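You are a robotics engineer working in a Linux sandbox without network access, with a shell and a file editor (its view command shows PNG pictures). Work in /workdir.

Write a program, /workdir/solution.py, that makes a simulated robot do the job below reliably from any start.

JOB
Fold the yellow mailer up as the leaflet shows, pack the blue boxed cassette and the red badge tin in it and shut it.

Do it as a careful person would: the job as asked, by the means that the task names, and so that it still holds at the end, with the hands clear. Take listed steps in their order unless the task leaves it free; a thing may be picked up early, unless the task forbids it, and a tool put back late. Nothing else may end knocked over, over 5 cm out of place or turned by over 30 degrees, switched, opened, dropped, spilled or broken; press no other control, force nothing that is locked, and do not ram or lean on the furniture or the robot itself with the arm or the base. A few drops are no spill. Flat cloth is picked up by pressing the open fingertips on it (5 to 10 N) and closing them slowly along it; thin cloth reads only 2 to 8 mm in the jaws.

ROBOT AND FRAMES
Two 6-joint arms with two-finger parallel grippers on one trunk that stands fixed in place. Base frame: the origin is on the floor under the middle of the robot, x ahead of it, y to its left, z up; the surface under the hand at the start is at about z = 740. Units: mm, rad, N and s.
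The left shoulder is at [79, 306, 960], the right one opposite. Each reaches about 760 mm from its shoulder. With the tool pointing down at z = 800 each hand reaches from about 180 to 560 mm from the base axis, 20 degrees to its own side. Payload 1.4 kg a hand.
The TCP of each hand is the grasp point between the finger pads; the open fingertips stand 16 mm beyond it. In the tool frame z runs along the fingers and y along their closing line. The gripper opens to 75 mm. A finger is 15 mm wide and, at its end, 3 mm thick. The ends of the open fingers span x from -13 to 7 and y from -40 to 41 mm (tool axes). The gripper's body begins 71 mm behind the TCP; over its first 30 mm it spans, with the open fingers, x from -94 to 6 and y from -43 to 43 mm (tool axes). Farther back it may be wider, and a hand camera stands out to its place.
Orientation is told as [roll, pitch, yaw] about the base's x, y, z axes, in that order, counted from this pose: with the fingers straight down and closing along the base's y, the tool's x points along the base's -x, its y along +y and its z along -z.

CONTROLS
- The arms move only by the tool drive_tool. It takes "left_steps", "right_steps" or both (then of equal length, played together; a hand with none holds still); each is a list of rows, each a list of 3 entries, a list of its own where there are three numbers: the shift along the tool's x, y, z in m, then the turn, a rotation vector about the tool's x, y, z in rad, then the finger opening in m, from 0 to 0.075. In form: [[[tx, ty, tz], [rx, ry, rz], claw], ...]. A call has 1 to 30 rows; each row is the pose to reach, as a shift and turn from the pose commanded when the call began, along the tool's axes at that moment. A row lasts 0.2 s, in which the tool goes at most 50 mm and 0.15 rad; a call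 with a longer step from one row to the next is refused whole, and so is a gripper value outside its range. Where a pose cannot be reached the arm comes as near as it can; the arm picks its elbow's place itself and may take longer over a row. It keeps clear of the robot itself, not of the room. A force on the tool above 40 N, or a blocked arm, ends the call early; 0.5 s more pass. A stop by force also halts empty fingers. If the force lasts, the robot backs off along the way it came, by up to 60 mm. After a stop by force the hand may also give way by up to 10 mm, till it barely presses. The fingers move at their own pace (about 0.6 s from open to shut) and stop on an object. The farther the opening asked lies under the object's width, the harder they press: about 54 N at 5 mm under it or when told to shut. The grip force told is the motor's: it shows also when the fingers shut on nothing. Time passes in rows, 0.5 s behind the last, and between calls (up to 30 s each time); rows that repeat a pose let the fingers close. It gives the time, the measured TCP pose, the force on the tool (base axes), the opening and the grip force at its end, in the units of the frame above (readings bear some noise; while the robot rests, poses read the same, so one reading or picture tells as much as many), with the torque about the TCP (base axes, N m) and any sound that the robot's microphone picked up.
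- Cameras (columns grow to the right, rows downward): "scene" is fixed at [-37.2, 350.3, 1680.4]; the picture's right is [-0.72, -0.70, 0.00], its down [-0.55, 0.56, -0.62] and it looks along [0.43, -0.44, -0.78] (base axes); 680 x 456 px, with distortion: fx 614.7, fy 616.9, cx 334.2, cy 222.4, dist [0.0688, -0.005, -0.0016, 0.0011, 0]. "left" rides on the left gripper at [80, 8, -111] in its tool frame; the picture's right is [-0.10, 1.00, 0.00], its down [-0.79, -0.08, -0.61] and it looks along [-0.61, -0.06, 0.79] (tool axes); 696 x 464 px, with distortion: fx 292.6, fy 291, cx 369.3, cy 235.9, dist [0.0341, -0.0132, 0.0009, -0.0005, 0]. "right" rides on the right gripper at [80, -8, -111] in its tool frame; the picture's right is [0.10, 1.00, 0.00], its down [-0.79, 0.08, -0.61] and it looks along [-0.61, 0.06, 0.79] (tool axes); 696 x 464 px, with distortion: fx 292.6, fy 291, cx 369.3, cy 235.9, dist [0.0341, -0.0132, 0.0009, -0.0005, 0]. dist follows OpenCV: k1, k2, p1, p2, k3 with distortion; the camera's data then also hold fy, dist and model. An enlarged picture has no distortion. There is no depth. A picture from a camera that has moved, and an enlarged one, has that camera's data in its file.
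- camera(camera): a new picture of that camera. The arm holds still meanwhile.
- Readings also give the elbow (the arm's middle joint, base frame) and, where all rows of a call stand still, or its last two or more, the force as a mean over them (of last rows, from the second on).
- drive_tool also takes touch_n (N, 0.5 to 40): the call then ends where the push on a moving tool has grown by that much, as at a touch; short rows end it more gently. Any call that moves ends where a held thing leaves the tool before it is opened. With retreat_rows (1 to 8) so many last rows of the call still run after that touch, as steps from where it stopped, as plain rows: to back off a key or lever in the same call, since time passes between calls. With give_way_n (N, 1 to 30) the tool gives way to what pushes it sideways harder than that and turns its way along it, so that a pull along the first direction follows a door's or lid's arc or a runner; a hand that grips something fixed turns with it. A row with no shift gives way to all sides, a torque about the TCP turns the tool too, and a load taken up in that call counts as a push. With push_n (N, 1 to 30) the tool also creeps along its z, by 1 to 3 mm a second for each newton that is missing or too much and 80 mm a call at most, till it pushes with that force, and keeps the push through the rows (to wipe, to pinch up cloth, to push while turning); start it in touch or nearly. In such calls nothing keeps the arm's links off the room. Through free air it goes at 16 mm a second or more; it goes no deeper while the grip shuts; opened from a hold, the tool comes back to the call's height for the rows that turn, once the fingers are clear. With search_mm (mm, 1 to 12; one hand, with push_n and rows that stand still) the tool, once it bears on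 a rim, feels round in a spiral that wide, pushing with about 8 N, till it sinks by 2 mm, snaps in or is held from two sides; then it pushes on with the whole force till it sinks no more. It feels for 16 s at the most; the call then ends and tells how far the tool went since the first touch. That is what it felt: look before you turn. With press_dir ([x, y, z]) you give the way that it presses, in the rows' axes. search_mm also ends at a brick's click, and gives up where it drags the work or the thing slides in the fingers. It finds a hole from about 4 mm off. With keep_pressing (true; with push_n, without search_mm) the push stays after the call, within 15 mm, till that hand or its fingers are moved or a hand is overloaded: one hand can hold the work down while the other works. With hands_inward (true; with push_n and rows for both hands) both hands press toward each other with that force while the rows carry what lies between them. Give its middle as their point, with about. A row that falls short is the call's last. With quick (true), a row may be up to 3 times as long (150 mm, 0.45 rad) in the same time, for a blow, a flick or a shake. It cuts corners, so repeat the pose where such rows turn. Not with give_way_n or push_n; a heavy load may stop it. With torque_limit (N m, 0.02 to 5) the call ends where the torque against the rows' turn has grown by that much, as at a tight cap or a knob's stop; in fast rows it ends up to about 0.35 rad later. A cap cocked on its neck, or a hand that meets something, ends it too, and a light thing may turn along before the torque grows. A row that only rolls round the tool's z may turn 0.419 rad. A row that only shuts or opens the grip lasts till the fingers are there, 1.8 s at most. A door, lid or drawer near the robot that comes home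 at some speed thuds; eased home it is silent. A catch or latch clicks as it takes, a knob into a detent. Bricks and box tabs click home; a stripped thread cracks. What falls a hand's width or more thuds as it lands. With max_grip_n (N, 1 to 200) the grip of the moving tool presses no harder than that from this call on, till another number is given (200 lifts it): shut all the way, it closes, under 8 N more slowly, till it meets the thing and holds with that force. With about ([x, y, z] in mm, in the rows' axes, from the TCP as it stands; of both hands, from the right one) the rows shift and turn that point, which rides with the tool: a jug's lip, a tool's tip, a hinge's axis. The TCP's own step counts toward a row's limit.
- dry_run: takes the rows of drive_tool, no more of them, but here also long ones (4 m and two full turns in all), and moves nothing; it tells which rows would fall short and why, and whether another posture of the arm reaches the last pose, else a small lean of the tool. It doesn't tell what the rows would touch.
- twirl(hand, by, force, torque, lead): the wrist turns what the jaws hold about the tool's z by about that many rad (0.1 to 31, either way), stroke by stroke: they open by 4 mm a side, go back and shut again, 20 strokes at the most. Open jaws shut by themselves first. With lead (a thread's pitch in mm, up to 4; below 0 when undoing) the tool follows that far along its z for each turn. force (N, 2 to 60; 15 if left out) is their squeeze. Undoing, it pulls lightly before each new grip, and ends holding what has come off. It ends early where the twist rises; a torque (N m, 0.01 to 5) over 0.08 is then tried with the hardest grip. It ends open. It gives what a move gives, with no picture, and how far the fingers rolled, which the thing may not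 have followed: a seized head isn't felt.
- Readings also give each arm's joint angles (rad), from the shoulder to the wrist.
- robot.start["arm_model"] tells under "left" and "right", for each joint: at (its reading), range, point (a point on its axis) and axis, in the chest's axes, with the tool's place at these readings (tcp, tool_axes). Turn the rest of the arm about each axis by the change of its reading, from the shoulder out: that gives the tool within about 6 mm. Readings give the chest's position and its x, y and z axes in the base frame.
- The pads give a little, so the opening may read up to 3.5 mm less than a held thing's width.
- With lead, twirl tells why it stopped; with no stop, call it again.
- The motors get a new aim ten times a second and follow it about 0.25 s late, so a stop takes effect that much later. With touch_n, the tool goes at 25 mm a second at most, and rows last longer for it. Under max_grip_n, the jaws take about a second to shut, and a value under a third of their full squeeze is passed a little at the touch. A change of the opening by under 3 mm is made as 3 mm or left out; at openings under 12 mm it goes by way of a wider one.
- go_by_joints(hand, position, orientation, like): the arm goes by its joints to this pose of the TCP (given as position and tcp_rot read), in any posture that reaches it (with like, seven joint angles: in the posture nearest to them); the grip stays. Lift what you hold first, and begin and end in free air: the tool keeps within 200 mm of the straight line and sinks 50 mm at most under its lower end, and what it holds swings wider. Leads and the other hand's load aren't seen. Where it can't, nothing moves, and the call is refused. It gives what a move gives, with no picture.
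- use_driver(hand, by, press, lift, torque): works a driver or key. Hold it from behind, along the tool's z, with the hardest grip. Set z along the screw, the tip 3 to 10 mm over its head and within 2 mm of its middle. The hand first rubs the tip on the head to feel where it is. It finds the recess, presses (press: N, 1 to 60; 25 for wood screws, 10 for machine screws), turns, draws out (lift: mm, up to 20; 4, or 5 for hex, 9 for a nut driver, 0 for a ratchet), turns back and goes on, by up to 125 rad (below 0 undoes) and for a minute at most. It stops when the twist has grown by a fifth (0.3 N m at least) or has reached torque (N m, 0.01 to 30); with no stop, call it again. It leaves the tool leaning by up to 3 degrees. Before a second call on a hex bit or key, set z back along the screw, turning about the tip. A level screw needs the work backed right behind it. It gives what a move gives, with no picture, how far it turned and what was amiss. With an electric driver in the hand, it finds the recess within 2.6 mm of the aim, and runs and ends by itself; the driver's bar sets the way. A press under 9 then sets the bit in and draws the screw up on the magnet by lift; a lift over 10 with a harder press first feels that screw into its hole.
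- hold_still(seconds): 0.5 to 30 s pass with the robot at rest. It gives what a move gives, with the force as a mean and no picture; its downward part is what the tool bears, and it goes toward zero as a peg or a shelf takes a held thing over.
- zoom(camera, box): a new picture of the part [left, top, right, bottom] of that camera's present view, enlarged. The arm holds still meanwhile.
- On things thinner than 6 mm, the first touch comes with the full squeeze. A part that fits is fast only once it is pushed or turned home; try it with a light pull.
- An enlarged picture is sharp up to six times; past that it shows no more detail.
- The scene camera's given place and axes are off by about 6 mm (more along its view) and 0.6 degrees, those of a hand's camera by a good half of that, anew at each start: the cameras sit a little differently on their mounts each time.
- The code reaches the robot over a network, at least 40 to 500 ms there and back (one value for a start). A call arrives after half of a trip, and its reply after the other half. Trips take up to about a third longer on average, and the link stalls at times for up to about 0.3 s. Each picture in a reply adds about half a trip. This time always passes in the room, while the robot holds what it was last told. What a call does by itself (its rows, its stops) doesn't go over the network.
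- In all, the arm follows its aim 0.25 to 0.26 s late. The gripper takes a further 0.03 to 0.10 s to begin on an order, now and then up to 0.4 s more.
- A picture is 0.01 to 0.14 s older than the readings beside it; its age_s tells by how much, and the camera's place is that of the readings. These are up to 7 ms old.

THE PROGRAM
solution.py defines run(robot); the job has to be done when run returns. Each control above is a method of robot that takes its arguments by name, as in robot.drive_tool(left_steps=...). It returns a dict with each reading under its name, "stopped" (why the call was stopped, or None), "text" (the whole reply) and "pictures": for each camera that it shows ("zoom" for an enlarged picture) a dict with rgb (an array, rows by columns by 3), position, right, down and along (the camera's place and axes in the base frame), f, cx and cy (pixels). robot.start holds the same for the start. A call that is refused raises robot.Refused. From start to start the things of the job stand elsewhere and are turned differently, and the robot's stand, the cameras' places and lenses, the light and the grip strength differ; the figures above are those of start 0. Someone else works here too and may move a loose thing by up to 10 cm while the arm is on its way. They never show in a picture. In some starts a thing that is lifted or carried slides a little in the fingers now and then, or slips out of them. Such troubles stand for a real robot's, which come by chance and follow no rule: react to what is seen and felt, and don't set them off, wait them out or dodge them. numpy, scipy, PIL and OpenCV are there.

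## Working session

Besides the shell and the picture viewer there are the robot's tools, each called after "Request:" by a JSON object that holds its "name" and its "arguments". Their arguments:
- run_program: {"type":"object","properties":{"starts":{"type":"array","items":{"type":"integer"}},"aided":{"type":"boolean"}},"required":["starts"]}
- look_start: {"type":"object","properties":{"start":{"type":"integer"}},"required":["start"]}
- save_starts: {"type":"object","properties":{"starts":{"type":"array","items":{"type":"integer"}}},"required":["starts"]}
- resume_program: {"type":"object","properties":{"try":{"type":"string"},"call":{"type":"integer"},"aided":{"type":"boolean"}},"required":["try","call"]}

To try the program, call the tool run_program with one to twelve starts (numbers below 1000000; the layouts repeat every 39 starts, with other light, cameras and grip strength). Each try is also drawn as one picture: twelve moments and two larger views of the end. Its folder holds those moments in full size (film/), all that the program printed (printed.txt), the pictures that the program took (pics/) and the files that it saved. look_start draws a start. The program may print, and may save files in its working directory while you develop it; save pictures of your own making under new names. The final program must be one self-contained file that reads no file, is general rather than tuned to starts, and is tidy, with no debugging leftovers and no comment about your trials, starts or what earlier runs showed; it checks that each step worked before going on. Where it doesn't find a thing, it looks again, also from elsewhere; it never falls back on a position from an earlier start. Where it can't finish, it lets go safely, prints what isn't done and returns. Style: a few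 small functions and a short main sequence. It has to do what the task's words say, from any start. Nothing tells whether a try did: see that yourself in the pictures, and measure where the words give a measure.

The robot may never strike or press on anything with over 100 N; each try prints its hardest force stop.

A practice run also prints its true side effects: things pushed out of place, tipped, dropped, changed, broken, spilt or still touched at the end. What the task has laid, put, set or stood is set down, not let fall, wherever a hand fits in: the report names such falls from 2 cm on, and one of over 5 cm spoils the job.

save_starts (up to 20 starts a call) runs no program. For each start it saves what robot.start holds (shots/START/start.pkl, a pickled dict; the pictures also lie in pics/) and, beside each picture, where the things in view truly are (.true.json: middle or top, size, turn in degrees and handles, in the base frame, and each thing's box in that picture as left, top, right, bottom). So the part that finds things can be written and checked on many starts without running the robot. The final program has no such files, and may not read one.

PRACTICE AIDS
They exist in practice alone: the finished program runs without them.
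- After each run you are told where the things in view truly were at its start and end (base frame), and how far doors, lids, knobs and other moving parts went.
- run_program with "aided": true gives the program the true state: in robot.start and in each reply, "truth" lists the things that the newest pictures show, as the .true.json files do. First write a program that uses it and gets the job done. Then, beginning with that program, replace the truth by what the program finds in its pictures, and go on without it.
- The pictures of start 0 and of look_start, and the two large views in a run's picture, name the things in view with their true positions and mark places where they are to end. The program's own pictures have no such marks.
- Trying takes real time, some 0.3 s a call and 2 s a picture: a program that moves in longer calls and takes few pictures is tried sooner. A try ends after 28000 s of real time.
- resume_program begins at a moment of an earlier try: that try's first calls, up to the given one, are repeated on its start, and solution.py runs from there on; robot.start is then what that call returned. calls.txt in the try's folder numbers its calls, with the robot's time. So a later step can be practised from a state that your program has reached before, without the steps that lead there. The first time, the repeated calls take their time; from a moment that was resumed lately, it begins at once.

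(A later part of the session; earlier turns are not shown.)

View /workdir/runs/073_start20/film.png

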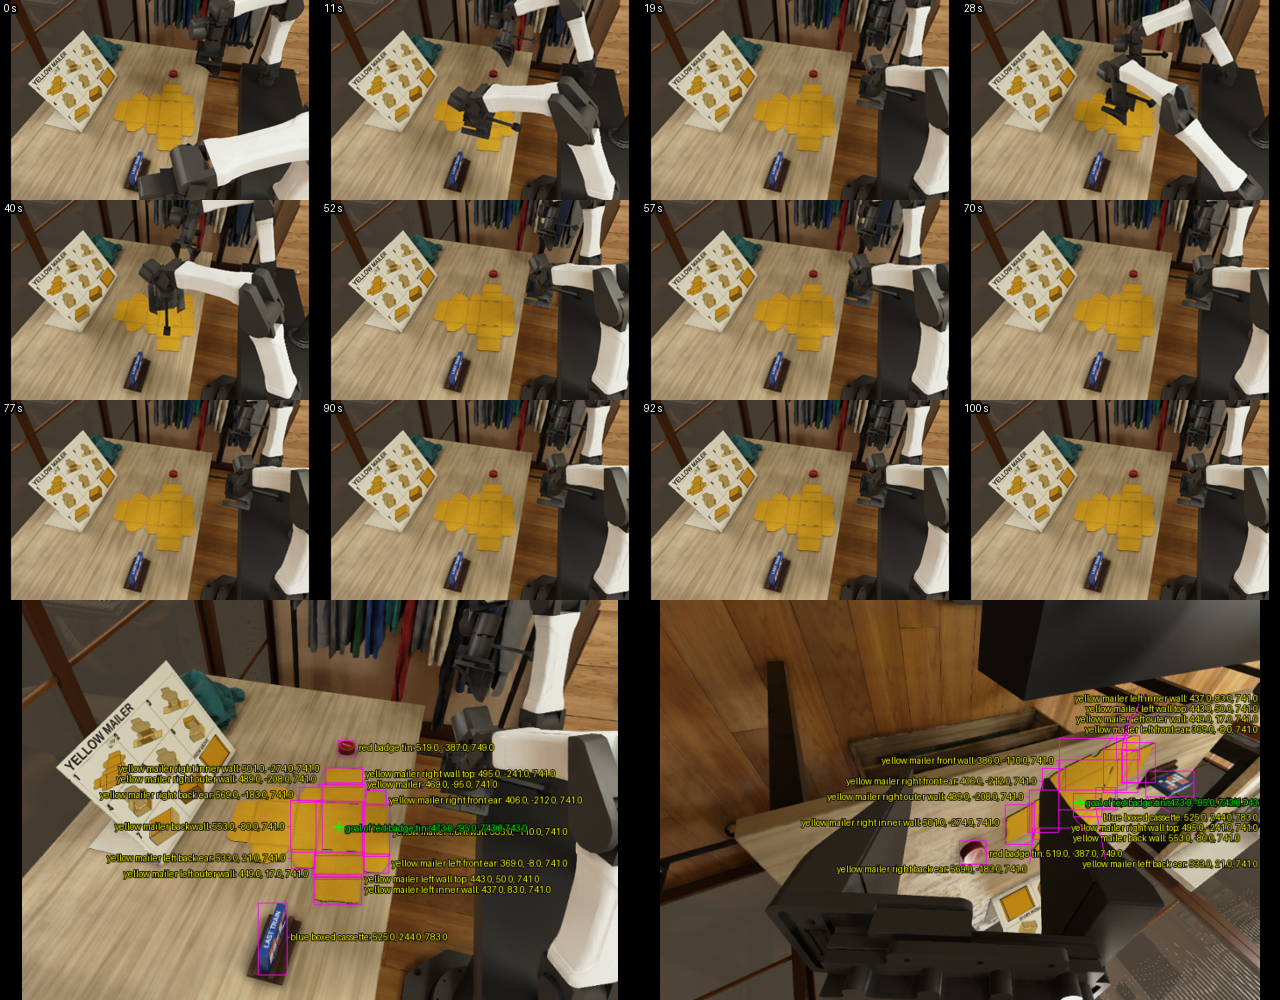

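```bash
cd /workdir && cat dev/a_geom.py && head -40 runs/073_start20/calls.txt | tr '\n' ';' && echo && head -40 runs/073_start29/calls.txt | tr '\n' ';'
```

```text
import cv2
import numpy as np
from scipy.ndimage import map_coordinates
from scipy.optimize import minimize
from scipy.spatial.transform import Rotation

X, Y, Z = np.eye(3)
TABLE = 740.0
HALF_CARD = 1.4


class Failed(Exception):
    """A step could not be done."""


# ---------------------------------------------------------------- frames (4 x 4; mm, degrees)

def unit(v):
    return np.asarray(v, float) / np.linalg.norm(v)


def frame(rot=None, pos=(0, 0, 0)):
    t = np.eye(4)
    t[:3, :3] = np.eye(3) if rot is None else rot
    t[:3, 3] = pos
    return t


def shift(x=0, y=0, z=0):
    return frame(pos=(x, y, z))


def turn(axis, angle, about=(0, 0, 0)):
    rot = cv2.Rodrigues(np.asarray(axis, float) * np.radians(angle))[0]
    return frame(rot, about - rot @ about)


def twist(v):
    """The small move given by a shift (mm) and a rotation vector (degrees)."""
    return frame(cv2.Rodrigues(np.radians(v[3:]))[0], v[:3])


def inv(t):
    return frame(t[:3, :3].T, -t[:3, :3].T @ t[:3, 3])


def carry(t, points):
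    return np.asarray(points, float) @ t[:3, :3].T + t[:3, 3]


def rotvec(t):
    return Rotation.from_matrix(t[:3, :3]).as_rotvec(degrees=True)


def apart(a, b):
    """Distance and angle between two frames."""
    return np.linalg.norm(a[:3, 3] - b[:3, 3]), np.linalg.norm(rotvec(inv(a) @ b))


def block(xs, ys, zs):
    return np.array([(x, y, z) for x in xs for y in ys for z in zs], float)


def polar(radius, angle):
    return radius * np.array([np.cos(np.radians(angle)), np.sin(np.radians(angle))])


def between(a, b, part):
    d = inv(a) @ b
    return a @ twist(np.r_[d[:3, 3], rotvec(d)] * part)


# ---------------------------------------------------------------- the mailer's die cut

def mirrored(half):
    return half + [(-x, y) for x, y in half[::-1] if x]


def die_cut():
    """Panel name -> parent, point on its crease, the crease's axis, outline in the flat blank.

    The blank's x runs along the box to its right, y toward the lid. Outlines run anticlockwise.
    """
    notch = [(11, -115.5), (10, -111), (7.7, -107.6), (4.4, -105.3), (0, -104.4)][::-1]
    panels = {
        'base': (None, (0, 0), X, mirrored([(83.2, -54), (83.2, 54)])),
        'front': ('base', (0, -54), -X, mirrored(notch + [(80, -115.5), (80, -54)])),
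        'back': ('base', (0, 54), X, mirrored([(80, 54), (80, 114.8)])),
        'lid': ('back', (0, 114.8), X, mirrored([(72, 114.8), (72, 219.5)])),
        'tuck': ('lid', (0, 219.5), X, mirrored([(68, 219.5), (68, 250), (66.5, 260.2), (62, 268),
                                                 (56.4, 272), (50, 274.5), (42, 275.2)]))}
    ear = [(80, 58), (126.3, 58), (130, 62), (130, 97.8), (105, 112), (80, 113.3)]
    wing = [(72, 117.5), (81, 119), (88.6, 122), (98, 128.2), (109.2, 139.6), (121.5, 156.8),
            (124.6, 162.3), (124.5, 195), (72, 213.4)]
    sides = {'front ear': ('front', 80, [(x, -y) for x, y in ear[::-1]]),
             'back ear': ('back', 80, ear),
             'wing': ('lid', 72, wing),
             'outer': ('base', 83.2, [(83.2, -55.6), (144.4, -55.6), (144.4, 55.6), (83.2, 55.6)]),
             'top': ('outer', 144.4, [(144.4, -52), (151, -52), (151, 52), (144.4, 52)]),
             'inner': ('top', 151, [(151, -51.8), (210.5, -48.6), (210.5, 48.6), (151, 51.8)])}
    for s in (1, -1):
        for name, (parent, x, outline) in sides.items():
            panels[name, s] = ((parent, s) if parent in sides else parent, (s * x, 0), -s * Y,
                               [(s * u, v) for u, v in outline[::s]])
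    return {name: (parent, np.array([*point, 0.0]), axis, np.array(outline, float))
            for name, (parent, point, axis, outline) in panels.items()}


PANELS = die_cut()
NAMES = list(PANELS)


def branch(name):
    """The numbers of a panel and of all that hang on it."""
    return [NAMES.index(name)] + [k for child in NAMES if PANELS[child][0] == name for k in branch(child)]


BRANCHES = {name: branch(name) for name in NAMES}
OUTLINES = {name: np.pad(panel[3], ((0, 0), (0, 1))) for name, panel in PANELS.items()}
SLOTS = [np.array([(x - 2.7, y - 11.6), (x - 2.7, y + 11.6), (x + 2.7, y + 11.6), (x + 2.7, y - 11.6)])
         for x in (-77, 77) for y in (-28.5, 28.5)]


def panel_map():
    """Which panel lies where in the flat blank: 2 cells a millimetre, -1 for none."""
    cells = np.full((1200, 1200), -1, np.int16)
    for k, (*_, outline) in enumerate(PANELS.values()):
        cv2.fillPoly(cells, [np.round(outline * 2 + 600).astype(np.int32)], k)
    return cells


PANEL_MAP = panel_map()


def panel_at(points):
    cell = np.clip(np.nan_to_num(points[..., :2]) * 2 + 600.5, 0, 1199).astype(int)
    return PANEL_MAP[cell[..., 1], cell[..., 0]]


CARD_POINTS = np.array([(x, y, 0.0) for x in range(-203, 210, 14) for y in range(-108, 275, 14)])
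CARD_POINTS = CARD_POINTS[panel_at(CARD_POINTS) >= 0]
CARD_OWNER = panel_at(CARD_POINTS)


def edge_samples():
    """Points along the panels' edges, their outward normals, their panels, and the panels beyond."""
    found = []
    outlines = [(k, p[3]) for k, p in enumerate(PANELS.values())] + [(0, slot) for slot in SLOTS]
    for k, outline in outlines:
        for a, b in zip(outline, np.roll(outline, -1, 0)):
            count = int(np.linalg.norm(b - a) / 5 + 0.3)
            normal = unit([b[1] - a[1], a[0] - b[0], 0])
            found += [(np.r_[a + (b - a) * (i + 0.5) / count, 0], normal, k) for i in range(count)]
    points, normals, owner = map(np.array, zip(*found))
    beyond = panel_at(points + normals)
    return points, normals, owner, np.where(beyond == owner, -1, beyond)


EDGE_POINTS, EDGE_NORMALS, EDGE_OWNER, EDGE_BEYOND = edge_samples()


def folded(base, angles):
    """Each panel's frame, which takes points of the flat blank to where they are now."""
    frames = {'base': base}
    for name, angle in zip(NAMES[1:], angles):
        parent, point, axis, _ = PANELS[name]
        frames[name] = frames[parent] @ turn(axis, angle, point)
    return frames


# ---------------------------------------------------------------- arms

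TOOL_DOWN = np.diag([-1.0, 1.0, -1.0])
JOINTS = [0, 1, 3, 4, 5, 6]
TIP = 15.5


def read_pose(reply, hand):
    rot = Rotation.from_euler('xyz', reply[hand + '_tcp_rot']).as_matrix() @ TOOL_DOWN
    return frame(rot, reply[hand + '_position'])


def hand_hulls(gap):
    """Convex pieces of a hand in its tool frame: two fingers, the body, the wrist, the camera."""
    finger = np.array([(7, 0, 16), (7, 3, 16), (-4, 0, 16), (-4, 3, 16), (7, 0, -71), (7, 25, -71),
                       (7, 25, -58), (-78, 0, -58), (-78, 25, -58), (-95, 0, -71), (-95, 25, -71)], float)
    return [(finger + (0, gap / 2, 0)) * (1, s, 1) for s in (1, -1)] + [
        block((-95, 7), (-45, 45), (-101, -61)), block((-76, -12), (-32, 32), (-260, -101)),
        block((62, 102), (-24, 24), (-135, -95)), block((-12, 70), (-12, 12), (-135, -112))]


class Chain:
    """One arm's kinematics; angles in degrees."""

    def __init__(self, model, chest):
        self.zero = np.degrees(model['at'])[JOINTS]
        self.limits = np.degrees(model['range'])[JOINTS].T
        self.points = np.array(model['point'])[JOINTS] + chest
        self.axes = np.array([unit(model['axis'][j]) for j in JOINTS])
        rot = Rotation.from_matrix(np.transpose(model['tool_axes'])).as_matrix()
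        self.tool = frame(rot, np.add(model['tcp'], chest))

    def links(self, q):
        frames = [np.eye(4)]
        for axis, angle, point in zip(self.axes, q - self.zero, self.points):
            frames.append(frames[-1] @ turn(axis, angle, point))
        return frames[1:]

    def pose(self, q):
        return self.links(q)[-1] @ self.tool

    def solve(self, goal, q):
        """Joint angles that reach a pose, sought from q on, and by how much they miss it."""
        for _ in range(40):
            links = self.links(q)
            now = links[-1] @ self.tool
            error = np.r_[(goal[:3, 3] - now[:3, 3]) / 4, rotvec(goal @ inv(now))]
            if abs(error).max() < 0.005:
                break
            axes = np.array([t[:3, :3] @ a for t, a in zip(links, self.axes)])
            arms = now[:3, 3] - np.array([carry(t, p) for t, p in zip(links, self.points)])
            jac = np.hstack([np.radians(np.cross(axes, arms)) / 4, axes]).T
            step = np.linalg.solve(jac.T @ jac + 1e-3 * np.eye(6), jac.T @ error)
            q = np.clip(q + step * min(1, 25 / abs(step).max()), *self.limits)
        return q, abs(error).max()
1 5.4 s drive_tool;2 6.2 s go_by_joints;3 7.6 s drive_tool;4 8.4 s go_by_joints;5 11.0 s drive_tool;6 11.1 s camera;7 11.3 s camera;8 19.1 s drive_tool;9 19.2 s camera;10 19.4 s camera;11 20.7 s camera;12 27.6 s drive_tool;13 27.8 s camera;14 27.9 s camera;15 30.8 s drive_tool;16 30.9 s camera;17 31.1 s camera;18 33.2 s drive_tool;19 35.2 s drive_tool;20 36.0 s go_by_joints;21 37.4 s drive_tool;22 39.5 s drive_tool;23 40.4 s go_by_joints;24 43.1 s drive_tool;25 43.2 s camera;26 43.3 s camera;27 50.6 s drive_tool;28 50.8 s camera;29 50.9 s camera;30 52.1 s camera;31 57.2 s drive_tool;32 58.0 s go_by_joints;33 59.4 s drive_tool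;34 60.2 s go_by_joints;35 62.6 s drive_tool;36 62.7 s camera;37 62.9 s camera;38 69.6 s drive_tool;39 69.7 s camera;40 69.9 s camera;
1 6.9 s drive_tool;2 7.3 s camera;3 7.7 s camera;4 11.0 s drive_tool;5 11.3 s camera;6 11.8 s camera;7 14.1 s drive_tool;8 16.3 s drive_tool;9 17.3 s go_by_joints;10 18.9 s drive_tool;11 21.2 s drive_tool;12 22.2 s go_by_joints;13 25.0 s drive_tool;14 25.3 s camera;15 25.8 s camera;16 33.0 s drive_tool;17 33.3 s camera;18 33.8 s camera;19 35.3 s camera;20 40.5 s drive_tool;21 41.5 s go_by_joints;22 43.2 s drive_tool;23 44.2 s go_by_joints;24 46.0 s drive_tool;25 46.3 s camera;26 46.7 s camera;27 53.5 s drive_tool;28 53.8 s camera;29 54.3 s camera;30 55.8 s camera;31 60.5 s drive_tool;32 61.5 s go_by_joints;33 63.2 s drive_tool;34 64.2 s go_by_joints;35 65.9 s drive_tool;36 66.2 s camera;37 66.7 s camera;38 73.1 s drive_tool;39 73.4 s camera;40 73.9 s camera;
```

```bash
cd /workdir && cat dev/d_fold.py
```

```text
# ---------------------------------------------------------------- basic handling

REACH_OF_TIP = 4.5
PIVOT, CORNER_PIVOT = (0, 45, 0), (55, -10, 0)


def behind(radius, angle):
    """Where a fingertip is, seen along a crease, that holds a panel at this angle."""
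    return polar(radius, angle) + polar(REACH_OF_TIP, angle - 90)


def stand_back(rig, *hands, out=180, height=160):
    """Takes hands to where they are out of the way and see the mailer."""
    spot = shift(*rig.world.box()[:3, 3])
    rig.swing(**{h: (pose_at(spot, h, (-40, out, height), lean=30, pitch=height / 4 - 35), 75) for h in hands})


def survey(rig, *cameras, moved=(5, 5, 2)):
    """Looks at the mailer, which may have moved by about so much (mm, mm, degrees)."""
    rig.world.doubt(np.arange(3), moved)
    if not rig.look(*cameras):
        raise Failed('the mailer does not look as it should')


def raised(hand, pose, height):
    """A pose above another. The higher it is, the more it leans toward the shoulder: the wrist needs that."""
    tip = carry(pose, (0, 0, TIP))
    axis = np.cross(Z, (60, 300 * SIDE[hand], 0) - tip)
    return shift(z=height) @ turn(unit(axis), height * np.interp(np.linalg.norm(axis), (250, 350), (0, 0.14)), tip) @ pose


def come_down(rig, hand, pose, opening, height=90):
    """Brings a hand from above to just over a pose."""
    rig.swing(**{hand: (raised(hand, pose, height), opening)})
    rig.move(speed=30, rest=2, **{hand: shift(z=8) @ pose})
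    rig.settle(hand, shift(z=8) @ pose)


def bear_down(rig, hand, force, **options):
    """Presses the fingertips on flat card, which also tells their true height."""
    rig.press(hand, force, **options)
    rig.world.touched(hand, rig.joints[hand], rig.gaps[hand], TABLE + 2 * HALF_CARD - force / 20)


def hold_down(rig, hand, pose, opening, force=22, height=90):
    come_down(rig, hand, pose, opening, height)
    bear_down(rig, hand, force, keep_pressing=True)


def let_up(rig, *hands, height=100):
    rig.move(speed=35, rest=1, **{h: raised(h, rig.aim(h), height) for h in hands})
    for hand in hands:
        rig.rebase(hand)


def follow(rig, move, *hands):
    """Takes note of a move of the mailer and looks where it has got to."""
    box = move @ rig.world.box()
    rig.world.doubt(np.arange(3), (12, 12, 6), (*box[:2, 3], rotvec(box)[2]))
    stand_back(rig, *hands)
    survey(rig, *hands)


def touching(hand, point):
    """The pose with the fingertips at a point, as upright as the reach allows."""
    lean = np.interp(-SIDE[hand] * point[1], (-100, 180), (0, 34))
    return pose_at(shift(*point), hand, (0, 0, 0), lean=lean, pitch=np.interp(point[0], (370, 600), (0, 32)))


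def shove(rig, hand, force, points, **options):
    """Slides pressed fingertips through points, and then eases their sideways pull."""
    aim = carry(rig.aim(hand), (1.5, 0, TIP))
    for point in [*points, points[-1], points[-1]]:
        to_go = (point - rig.tip(hand)) * (1, 1, 0)
        if np.linalg.norm(to_go) > 6:
            aim = np.maximum(aim + to_go, (300, -600, 0))
            rig.press(hand, force, touching(hand, aim), rest=1, speed=20)
    rig.press(hand, 6, touching(hand, np.r_[rig.tip(hand)[:2], aim[2]]), rest=1, **options)


def plan_turn(box, pivot, by, hand):
    """Where on the blank's rim a fingertip pulls it farthest about the pivot, and by how much."""
    rim, side = (EDGE_BEYOND < 0) & (EDGE_OWNER > 0), SIDE[hand]
    points = carry(box, EDGE_POINTS[rim] + 4 * EDGE_NORMALS[rim]) - HALF_CARD * Z
    radii = np.linalg.norm(points - pivot, axis=1)
    outward = (points - pivot) / radii[:, None]
    ways = side * np.cross(Z, outward)
    squareness = -np.sum(ways * (EDGE_NORMALS[rim] @ box[:3, :3].T), 1)

    def on_card(ahead, out):
        return panel_at(carry(inv(box), points + ahead * ways + out * outward)) >= 0
    usable = (radii > 110) & (squareness > 0.33)
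    for out in (-8, 0, 8):
        usable &= ~on_card(-14, out) & np.any([on_card(ahead, out) for ahead in (8, 16, 24, 32, 40)], 0)
    angles = np.linspace(0, by, 19)
    x, y, _ = np.array([carry(turn(Z, a, pivot), points) for a in angles]).T
    within = (x > max(310, pivot[0] - 90)) & (side * (y - pivot[1]) > 55) & (np.hypot(x - 60, y - 300 * side) < 560)
    steps = within.cumprod(1).sum(1) * usable
    best = np.argmax((steps - 1).clip(0) * (radii + 300) * squareness)
    if steps[best] < 2:
        raise Failed('no edge of the blank can be reached')
    return points[best], radii[best], angles[steps[best] - 1]


def turn_blank(rig, hand, by):
    """Turns the flat blank about the other hand's fingertips by pulling on its rim."""
    pivot = rig.tip(OTHER[hand])
    point, radius, by = plan_turn(rig.world.box(), pivot, by, hand)

    def place(angle, lead):
        return carry(turn(Z, angle + SIDE[hand] * np.degrees(lead / radius), pivot), point)
    come_down(rig, hand, touching(hand, place(0, -14)), 0, 70)
    rig.press(hand, 6)
    rig.world.touched(hand, rig.joints[hand], 0, TABLE - 0.3)
    trace('turn', by, 'at', carry(inv(rig.world.box()), point))
    shove(rig, hand, 6, [place(a, 9) for a in np.linspace(0, by, 2 + int(abs(by) / 18))[1:]])
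    let_up(rig, hand, height=70)
    return turn(Z, by, pivot)


def drag_blank(rig, hand, by):
    shove(rig, hand, 10, [rig.tip(hand) + by + 5 * unit(by)], keep_pressing=True)
    return shift(*by)


def slide_blank(rig, goal):
    """Brings the flat blank to a place: one hand drags it and is the pivot about which the other turns it."""
    holder = None
    for _ in range(18):
        now = rig.world.box()
        by = rotvec(goal @ inv(now))[2]
        pivot, target = carry(now, PIVOT), carry(goal, PIVOT)
        if by < -105:
            pivot, target[0] = carry(now, CORNER_PIVOT), max(target[0], 405)
        off = target - pivot
        distance = np.linalg.norm(off)
        if distance < 18 and abs(by) < 7:
            return let_up(rig, holder) if holder else None
        hand = 'left' if by <= -7 or distance > 90 else 'right' if by >= 7 else holder or 'left'
        if hand == holder and np.linalg.norm((rig.tip(hand) - pivot)[:2]) < 40:
            move = drag_blank(rig, hand, off) if distance >= 18 else turn_blank(rig, OTHER[hand], by)
            follow(rig, move, OTHER[hand])
            continue
        if holder:
            let_up(rig, holder, height=70)
        stand_back(rig, OTHER[hand])
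        hold_down(rig, hand, touching(hand, pivot), 0, 7, 70)
        survey(rig, OTHER[hand])
        holder = hand
    raise Failed('the blank does not follow the fingers')


def is_at(rig, goal, within=(20, 8)):
    return all(np.less(apart(rig.world.box(), goal), within))


def turn_box(rig, goal):
    """Takes the mailer by its upright front wall to a new place."""
    if is_at(rig, goal):
        return
    now, tilt = rig.world.box(), 90 - rig.world.angle('front')
    out, height = polar(42, 90 - tilt)
    grip = pose_at(now @ turn(Z, 180), 'right', (-35, -54 - out, height), lean=-tilt)
    stand_back(rig, 'left', out=350)
    come_down(rig, 'right', grip, 40, 200)
    rig.move(rest=6, max_grip_n=30, right=(grip, 0))
    by, middle = rotvec(goal @ inv(now))[2], now[:3, 3]
    moves = [shift(*(goal[:3, 3] - middle) * part + 2 * Z) @ turn(Z, by * part, middle) for part in np.linspace(0, 1, 7)]
    rig.move(speed=15, rest=1, right=[m @ grip for m in moves] + [goal @ inv(now) @ grip])
    rig.move(rest=3, right=(rig.aim('right'), 40))
    rig.move(right=raised('right', rig.aim('right'), 100))
    follow(rig, goal @ inv(now), *HANDS)
    if not is_at(rig, goal, (30, 10)):
        raise Failed('the mailer slipped from the fingers')


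def pinch_up(rig, name, ahead, roll=50):
    """Gives a flat flap a first bend: one fingertip presses inside its crease, the other lifts its edge."""
    hand, world = 'right', rig.world
    _, crease, axis, outline = PANELS[name]
    outward = np.cross(Z, axis)
    width = (outline @ outward[:2]).max() - crease @ outward

    def pinch(angle, opening):
        spot = rig.spot()
        inside = carry(inv(spot) @ world.box(), crease - 8 * outward)[1] * SIDE[hand]
        return pose_at(spot, hand, (ahead, inside, HALF_CARD), lean=-np.sign(inside) * angle,
                       finger=-np.sign(inside) * opening / 2)
    rig.swing(**{hand: (raised(hand, pinch(-2.4, 75), 60), 75)})
    survey(rig, hand, moved=(2, 2, 0.5))
    come_down(rig, hand, pinch(-2.4, 75), 75, 25)
    lag = rig.aim(hand) @ inv(pinch(-2.4, 75))
    rig.press(hand, 20, rest=8)
    rig.move(rest=8, max_grip_n=14, **{hand: (lag @ pinch(-2.4, width + 8), width - 12)})
    rig.press(hand, 20, [lag @ pinch(a, width + 8) for a in (-1.8, -1.2, -0.6, 0, 0.5, 1, 2, 3, 5, 8)], rest=0)
    rig.press(hand, 20, [lag @ pinch(a, width + 6) for a in np.linspace(14, roll, 7)], rest=0)
    rig.move(rest=3, **{hand: (shift(z=10) @ lag @ pinch(roll, 75), 75)})
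    rig.move(**{hand: [shift(z=45) @ lag @ pinch(roll / 2, 75), raised(hand, lag @ pinch(0, 75), 80)]})
    rig.rebase(hand)
    world.expect(name, max(20, world.angle(name)), 10)
    survey(rig, hand)


def lift_flaps(rig, goal, flaps):
    """With the blank at a place, gives flaps (name: how far ahead they are pinched) a first bend."""
    for name, ahead in flaps.items():
        for _ in range(5):
            if rig.world.angle(name) > 18:
                break
            if not is_at(rig, goal, (30, 10)):
                slide_blank(rig, goal)
            stand_back(rig, 'left', out=400 if ('inner', 1) in flaps else 300)
            pinch_up(rig, name, ahead)
        if rig.world.angle(name) <= 18:
            raise Failed('a flap does not come up')


# ---------------------------------------------------------------- front and back walls

def bend_wall(rig, name, hand, angle):
    """Pushes the front or the back wall over to an angle while the other hand holds the base down."""
    world, holder = rig.world, OTHER[hand]
    stand_back(rig, *HANDS, height=160 if name == 'back' else 240)
    if name == 'back':
        hold_down(rig, holder, pose_at(rig.spot(), holder, (-30, 18, 0), lean=25), 0, 18)
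    else:
        come_down(rig, holder, pose_at(rig.spot(), holder, (-30, -12, 30)), 0, 210)
        rig.move(rest=1, **{holder: pose_at(rig.spot(), holder, (-30, 15, 8))})
        bear_down(rig, holder, 18, keep_pressing=True)
    survey(rig, hand, moved=(8, 8, 2))
    spot, now = rig.spot(), world.angle(name)

    def tip(place):
        return pose_at(spot, hand, (-30, 54 + place[0], place[1]), lean=50)

    def push(*places, speed=14):
        rig.move(speed=speed, rest=1, **{hand: [tip(p) for p in places]})

    def begin_at(place):
        rig.swing(**{hand: (raised(hand, tip(np.add(place, (20, 0))), 50), 0)})
        rig.move(**{hand: tip(place)})
        rig.settle(hand, tip(place))
    if name == 'front':
        begin_at((72, 11) if now < 45 else behind(50, now - 25))
        push((50, 11) if now < 45 else behind(50, now), behind(48, max(now, 40)))
    else:
        begin_at((235, 9))
        if now < 20:
            arc = [polar(r, a) for r, a in ((178, 32), (176, 50), (173, 70), (170, 95))]
            under, over = (np.interp(world.angle('tuck'), (22, 32), reach) for reach in ((205, 182), (198, 176)))
            push((under, 9), (over, 45), (172, 50), *arc)
            push(*arc[::-1], (200, 70), (200, 14), speed=30)
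        push((100, 14), behind(50, 35), behind(50, 60))
    push(*[behind(50, a) for a in np.linspace(80, angle, 6)])
    rig.settle(hand, tip(behind(50, angle)), gain=1)
    rig.wait(20)
    watch(rig, 'bent', hand)
    push(*[behind(50, a) for a in np.linspace(angle, 65, 6)[1:]], (90, 50), speed=20)
    world.expect(name, 0.67 * angle - 12, 6)
    for side in (1, -1):
        world.expect((name + ' ear', side), -15, 12)
    if name == 'back':
        world.expect('lid', -12, 10)
        world.doubt(2 + NAMES.index('tuck'), 8)
    else:
        rig.move(**{holder: pose_at(spot, holder, (-30, -12, 40))})
    let_up(rig, holder, height=100 if name == 'back' else 200)
    stand_back(rig, *HANDS, height=240)
    survey(rig, *HANDS)


def set_crease(rig, name, bend, angle, least, aim):
    """Bends a crease further and further till it stays beyond the least angle by itself."""
    for _ in range(3):
        if rig.world.angle(name) > least:
            return
        bend(angle)
        if rig.world.angle(name) > 45:
            angle = min(angle + (aim - rig.world.angle(name)) / 0.7, 172)
    if rig.world.angle(name) <= least:
        raise Failed('a crease springs back')


def raise_wall(rig, name, hand):
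    set_crease(rig, name, lambda angle: bend_wall(rig, name, hand, angle), 152, 79, 86)


# ---------------------------------------------------------------- ears and side walls

MAILER_SIDE = {'left': -1, 'right': 1}


def hold_base(rig, hand):
    hold_down(rig, hand, pose_at(rig.spot(), hand, (-20, 8, 0), lean=25, pitch=15), 0, 18, 100)


def release_base(rig, hand):
    let_up(rig, hand, height=100)
    rig.move(speed=40, **{hand: shift(y=130 * SIDE[hand]) @ rig.aim(hand)})
    stand_back(rig, hand)


def bend_ear(rig, hand, wall, angle):
    """Turns an ear in to an angle with the closed fingers."""
    spot, end = rig.spot(), 1 if wall == 'back' else -1
    name = (wall + ' ear', MAILER_SIDE[hand])

    def tip(radius, turned, height=20):
        out, inward = behind(radius, turned)
        swung = np.interp(turned, (70, 135), (0, 1)) * (end > 0)
        return pose_at(spot, hand, (end * (56 - inward), 80 + out, height), lean=47 - 3 * swung,
                       pitch=22 * (end > 0) * (1 - swung), yaw=-50 * swung)
    first, clear = rig.world.angle(name) - 35, 60 if end > 0 else 45
    rig.swing(**{hand: (shift(y=SIDE[hand] * 70) @ tip(clear, first, 70), 0)})
    rig.move(**{hand: tip(clear, first, 11)})
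    rig.move(speed=12, rest=1, **{hand: [tip(np.interp(a, (20, 70), (42, 38)), a, np.interp(a, (20, 70), (11, 20)))
                                         for a in np.linspace(first + 20, angle, 9)]})
    rig.settle(hand, tip(38, angle), gain=1)
    rig.wait(12)
    watch(rig, 'bent', hand)
    rig.move(speed=14, **{hand: [tip(34, 135, 24), tip(30, 110, 32), tip(30, 85, 40), tip(30, 60, 48),
                                 shift(y=SIDE[hand] * 60) @ tip(45, 50, 80)]})
    rig.world.expect(name, 0.63 * angle - 10, 12)
    rig.world.doubt(2 + NAMES.index(wall), 3)
    stand_back(rig, hand)
    survey(rig, hand, moved=(3, 3, 2))


def fold_ears(rig, hand):
    ears = {wall: (wall + ' ear', MAILER_SIDE[hand]) for wall in ('front', 'back')}
    if min(map(rig.world.angle, ears.values())) > 62:
        return
    hold_base(rig, OTHER[hand])
    survey(rig, hand)
    for wall, name in ears.items():
        set_crease(rig, name, lambda angle: bend_ear(rig, hand, wall, angle), 155, 62, 85)
    release_base(rig, OTHER[hand])


def hold_ears(rig, hand):
    """Nips the ears of one side and slides down them, which draws the back and the front wall upright."""
    starts = [pose_at(rig.spot(), hand, (ahead, 80, height), pitch=22) for ahead, height in ((18, 22), (-14, 18), (0, 14))]
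    come_down(rig, hand, shift(z=-8) @ starts[0], 60, 110)
    lag = rig.aim(hand) @ inv(starts[0])
    for k, start in enumerate(starts):
        if k:
            rig.move(rest=2, **{hand: [shift(z=10) @ rig.aim(hand), (shift(z=10) @ rig.aim(hand), 24)]})
            rig.move(speed=12, rest=1, **{hand: lag @ start})
        rig.move(rest=7, max_grip_n=15, **{hand: (lag @ start, 0)})
        rig.move(speed=4, rest=2, **{hand: shift(z=TABLE - 4 - carry(start, (0, 0, TIP))[2]) @ lag @ start})
    rig.press(hand, 15, keep_pressing=True)
    watch(rig, 'nipped', hand)
    for name in ('front', 'back', ('front ear', MAILER_SIDE[hand]), ('back ear', MAILER_SIDE[hand])):
        rig.world.expect(name, 89, 5)
    survey(rig, OTHER[hand], moved=(5, 5, 2))


# The inner fingertip's distance from the middle and its height, the hand's lean, and its opening.
LIFT = [(220, 8, 45, 0), (176, 6, 50, 0), (152, 6, 55, 0), (149, 20, 57, 0), (134, 30, 60, 0), (118, 37, 62, 0),
        (102, 44, 64, 0)]
OVER = [(86, 47, 65, 0), (90, 56, 65, 0), (89, 86, 65, 0), (76, 84, 65, 0), (69, 78, 65, 0)]
WIPE = [(60, 75, 60, 0), (54, 68, 44, 0)]
AWAY = [(70, 92, 55, 0), (130, 100, 45, 0), (180, 50, 45, 0)]
CREASE = [(88, 79, 65, 38), (65, 81, 65, 38), (51, 73, 45, 38), (51, 58, 45, 37), (52, 47, 45, 39)]
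ROLL = [(51, 32, 30, 34), (51, 16, 14, 33), (51, 0, 2, 33)]
SQUEEZE = [(69, 11, 0, 16), (76, 8, 0, 8.5), (76, -2, 0, 8.5)]


def along_strip(rig, hand, rows, pitch):
    return [(pose_at(rig.spot(), hand, (pitch / 1.5 - 19, out, height), lean=lean, pitch=pitch, finger=-opening / 2), opening)
            for out, height, lean, opening in rows]


def lift_strip(rig, hand):
    lift = along_strip(rig, hand, LIFT, 10)
    rig.swing(**{hand: (raised(hand, lift[0][0], 80), 0)})
    rig.move(**{hand: lift[0]})
    rig.settle(hand, lift[0][0])
    for name, angle in (('outer', 45), ('top', 35), ('inner', 40)):
        rig.world.expect((name, MAILER_SIDE[hand]), max(angle, rig.world.angle((name, MAILER_SIDE[hand]))), 15)
    rig.move(speed=8, **{hand: lift[1:]})


def iron_top(rig, hand):
    """Wipes over the narrow top of a lifted strip, whose outer crease would not bend by itself."""
    over, wipe, away, back = (along_strip(rig, hand, rows, 10) for rows in (OVER, WIPE, AWAY, LIFT[3:]))
    rig.move(speed=8, rest=1, **{hand: over})
    watch(rig, 'over', hand)
    rig.press(hand, 22, wipe, speed=1.5, rest=30)
    watch(rig, 'ironed', hand)
    _, out, height = carry(inv(rig.spot()), rig.tip(hand))
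    rig.rebase(hand)
    rig.move(speed=12, **{hand: away})
    if abs(out) > 46 or not 25 < height < 60:
        raise Failed('the fingertips slipped off the side strip')
    rig.move(speed=8, **{hand: back})


def roll_side(rig, hand, loosen=False):
    """Rolls a side strip over the ears: the inner finger folds, the outer one backs the wall."""
    spot, side, holder = rig.spot(), MAILER_SIDE[hand], OTHER[hand]
    crease, roll, squeeze = (along_strip(rig, hand, rows, 25) for rows in (CREASE, ROLL, SQUEEZE))
    lift_strip(rig, hand)
    if loosen:
        rig.press(holder, 15, (rig.aim(holder), 16), rest=4, keep_pressing=True)
    iron_top(rig, hand)
    rig.move(speed=5, **{hand: crease[:3]})
    watch(rig, 'raised', hand)
    if np.linalg.norm(rig.tip(hand) - carry(crease[2][0], (1.5, 0, TIP))) > 11:
        raise Failed('the outer wall does not come upright')
    rig.move(speed=5, rest=1, **{hand: crease[3:]})
    watch(rig, 'bent', hand)
    rig.press(hand, 12, rest=29)
    rig.rebase(hand)
    rig.clicks = 0
    rig.world.expect(('inner', side), 65, 15)
    rig.move(speed=6, rest=1, **{hand: roll})
    rig.move(speed=2, rest=6, max_grip_n=200, **{hand: squeeze})
    watch(rig, 'squeezed', hand)
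    if not 6 < rig.gaps[hand] < 11:
        raise Failed('the inner wall does not come down')
    wall = rig.tip(hand)
    rig.move(rest=3, **{hand: (rig.aim(hand), 30)})
    press_home(rig, hand, shift(*wall[:2], TABLE + 66) @ frame(spot[:3, :3]))
    rig.world.lock('front', 'back', *[(name, side) for name in ('outer', 'top', 'inner', 'front ear', 'back ear')])
    let_up(rig, hand, height=50)
    stand_back(rig, hand)
    survey(rig, hand, moved=(4, 4, 2))


def press_home(rig, hand, top):
    """Presses on the top of a rolled wall till both of its tabs have clicked into their slots."""
    for ahead in (0, -26, 22):
        pose = pose_at(top, hand, (ahead, 0, 0), pitch=25)
        rig.move(rest=3, **{hand: [shift(z=22) @ pose, (shift(z=22) @ pose, 0)]})
        rig.move(rest=1, **{hand: shift(z=6) @ pose})
        rig.settle(hand, shift(z=6) @ pose, within=1.5)
        rig.press(hand, 20, rest=10)
        watch(rig, f'pressed {rig.clicks}', hand)
        rig.rebase(hand)
        if rig.clicks >= 2:
            return
        if rig.tip(hand)[2] < TABLE + 45:
            break
        rig.move(**{hand: shift(z=22) @ pose})
    raise Failed('the tabs do not click into their slots')


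def hold_wall(rig, hand, ahead=-24, height=22):
    """Holds the box by a finished side wall."""
    come_down(rig, hand, pose_at(rig.spot(), hand, (ahead, 80, height), pitch=28), 32, 97 - height)
    rig.move(rest=6, max_grip_n=40, **{hand: (rig.aim(hand), 0)})
    if not 5 < rig.gaps[hand] < 14:
        raise Failed('the fingers missed the wall')
    rig.press(hand, 10, keep_pressing=True)
    survey(rig, OTHER[hand], moved=(4, 4, 2))


def release_wall(rig, hand):
    rig.move(rest=3, **{hand: (rig.aim(hand), 32)})
    let_up(rig, hand, height=75)
    stand_back(rig, hand)


def carry_box(rig, goal, within=14):
    """Takes the box by its right wall to a new place."""
    if is_at(rig, goal, (within, 2 + within / 3.5)):
        return
    hold_wall(rig, 'right')
    rig.swing(left=aside(rig, 'left'))
    rig.rebase('right')
    move, grip = goal @ inv(rig.world.box()), rig.aim('right')
    rig.move(speed=15, rest=1, right=[shift(z=5) @ grip, shift(z=5) @ move @ grip, shift(z=-2) @ move @ grip])
    rig.move(rest=3, right=(rig.aim('right'), 32))
    rig.move(right=raised('right', rig.aim('right'), 75))
    follow(rig, move, *HANDS)
    if not is_at(rig, goal, (22, 8)):
        raise Failed('the box slipped from the fingers')


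def roll_right(rig):
    if ('inner', 1) not in rig.world.locked:
        hold_ears(rig, 'left')
        for _ in range(2):
            if min(map(rig.world.angle, ('front', 'back'))) < 87:
                rig.move(rest=3, left=(rig.aim('left'), 24))
                let_up(rig, 'left', height=90)
                hold_ears(rig, 'left')
        roll_side(rig, 'right', loosen=True)
        let_up(rig, 'left', height=100)
        stand_back(rig, 'left')


def roll_left(rig):
    if ('inner', -1) not in rig.world.locked:
        carry_box(rig, rig.places['left side'], 30)
        hold_wall(rig, 'right')
        roll_side(rig, 'left')
        release_wall(rig, 'right')
```

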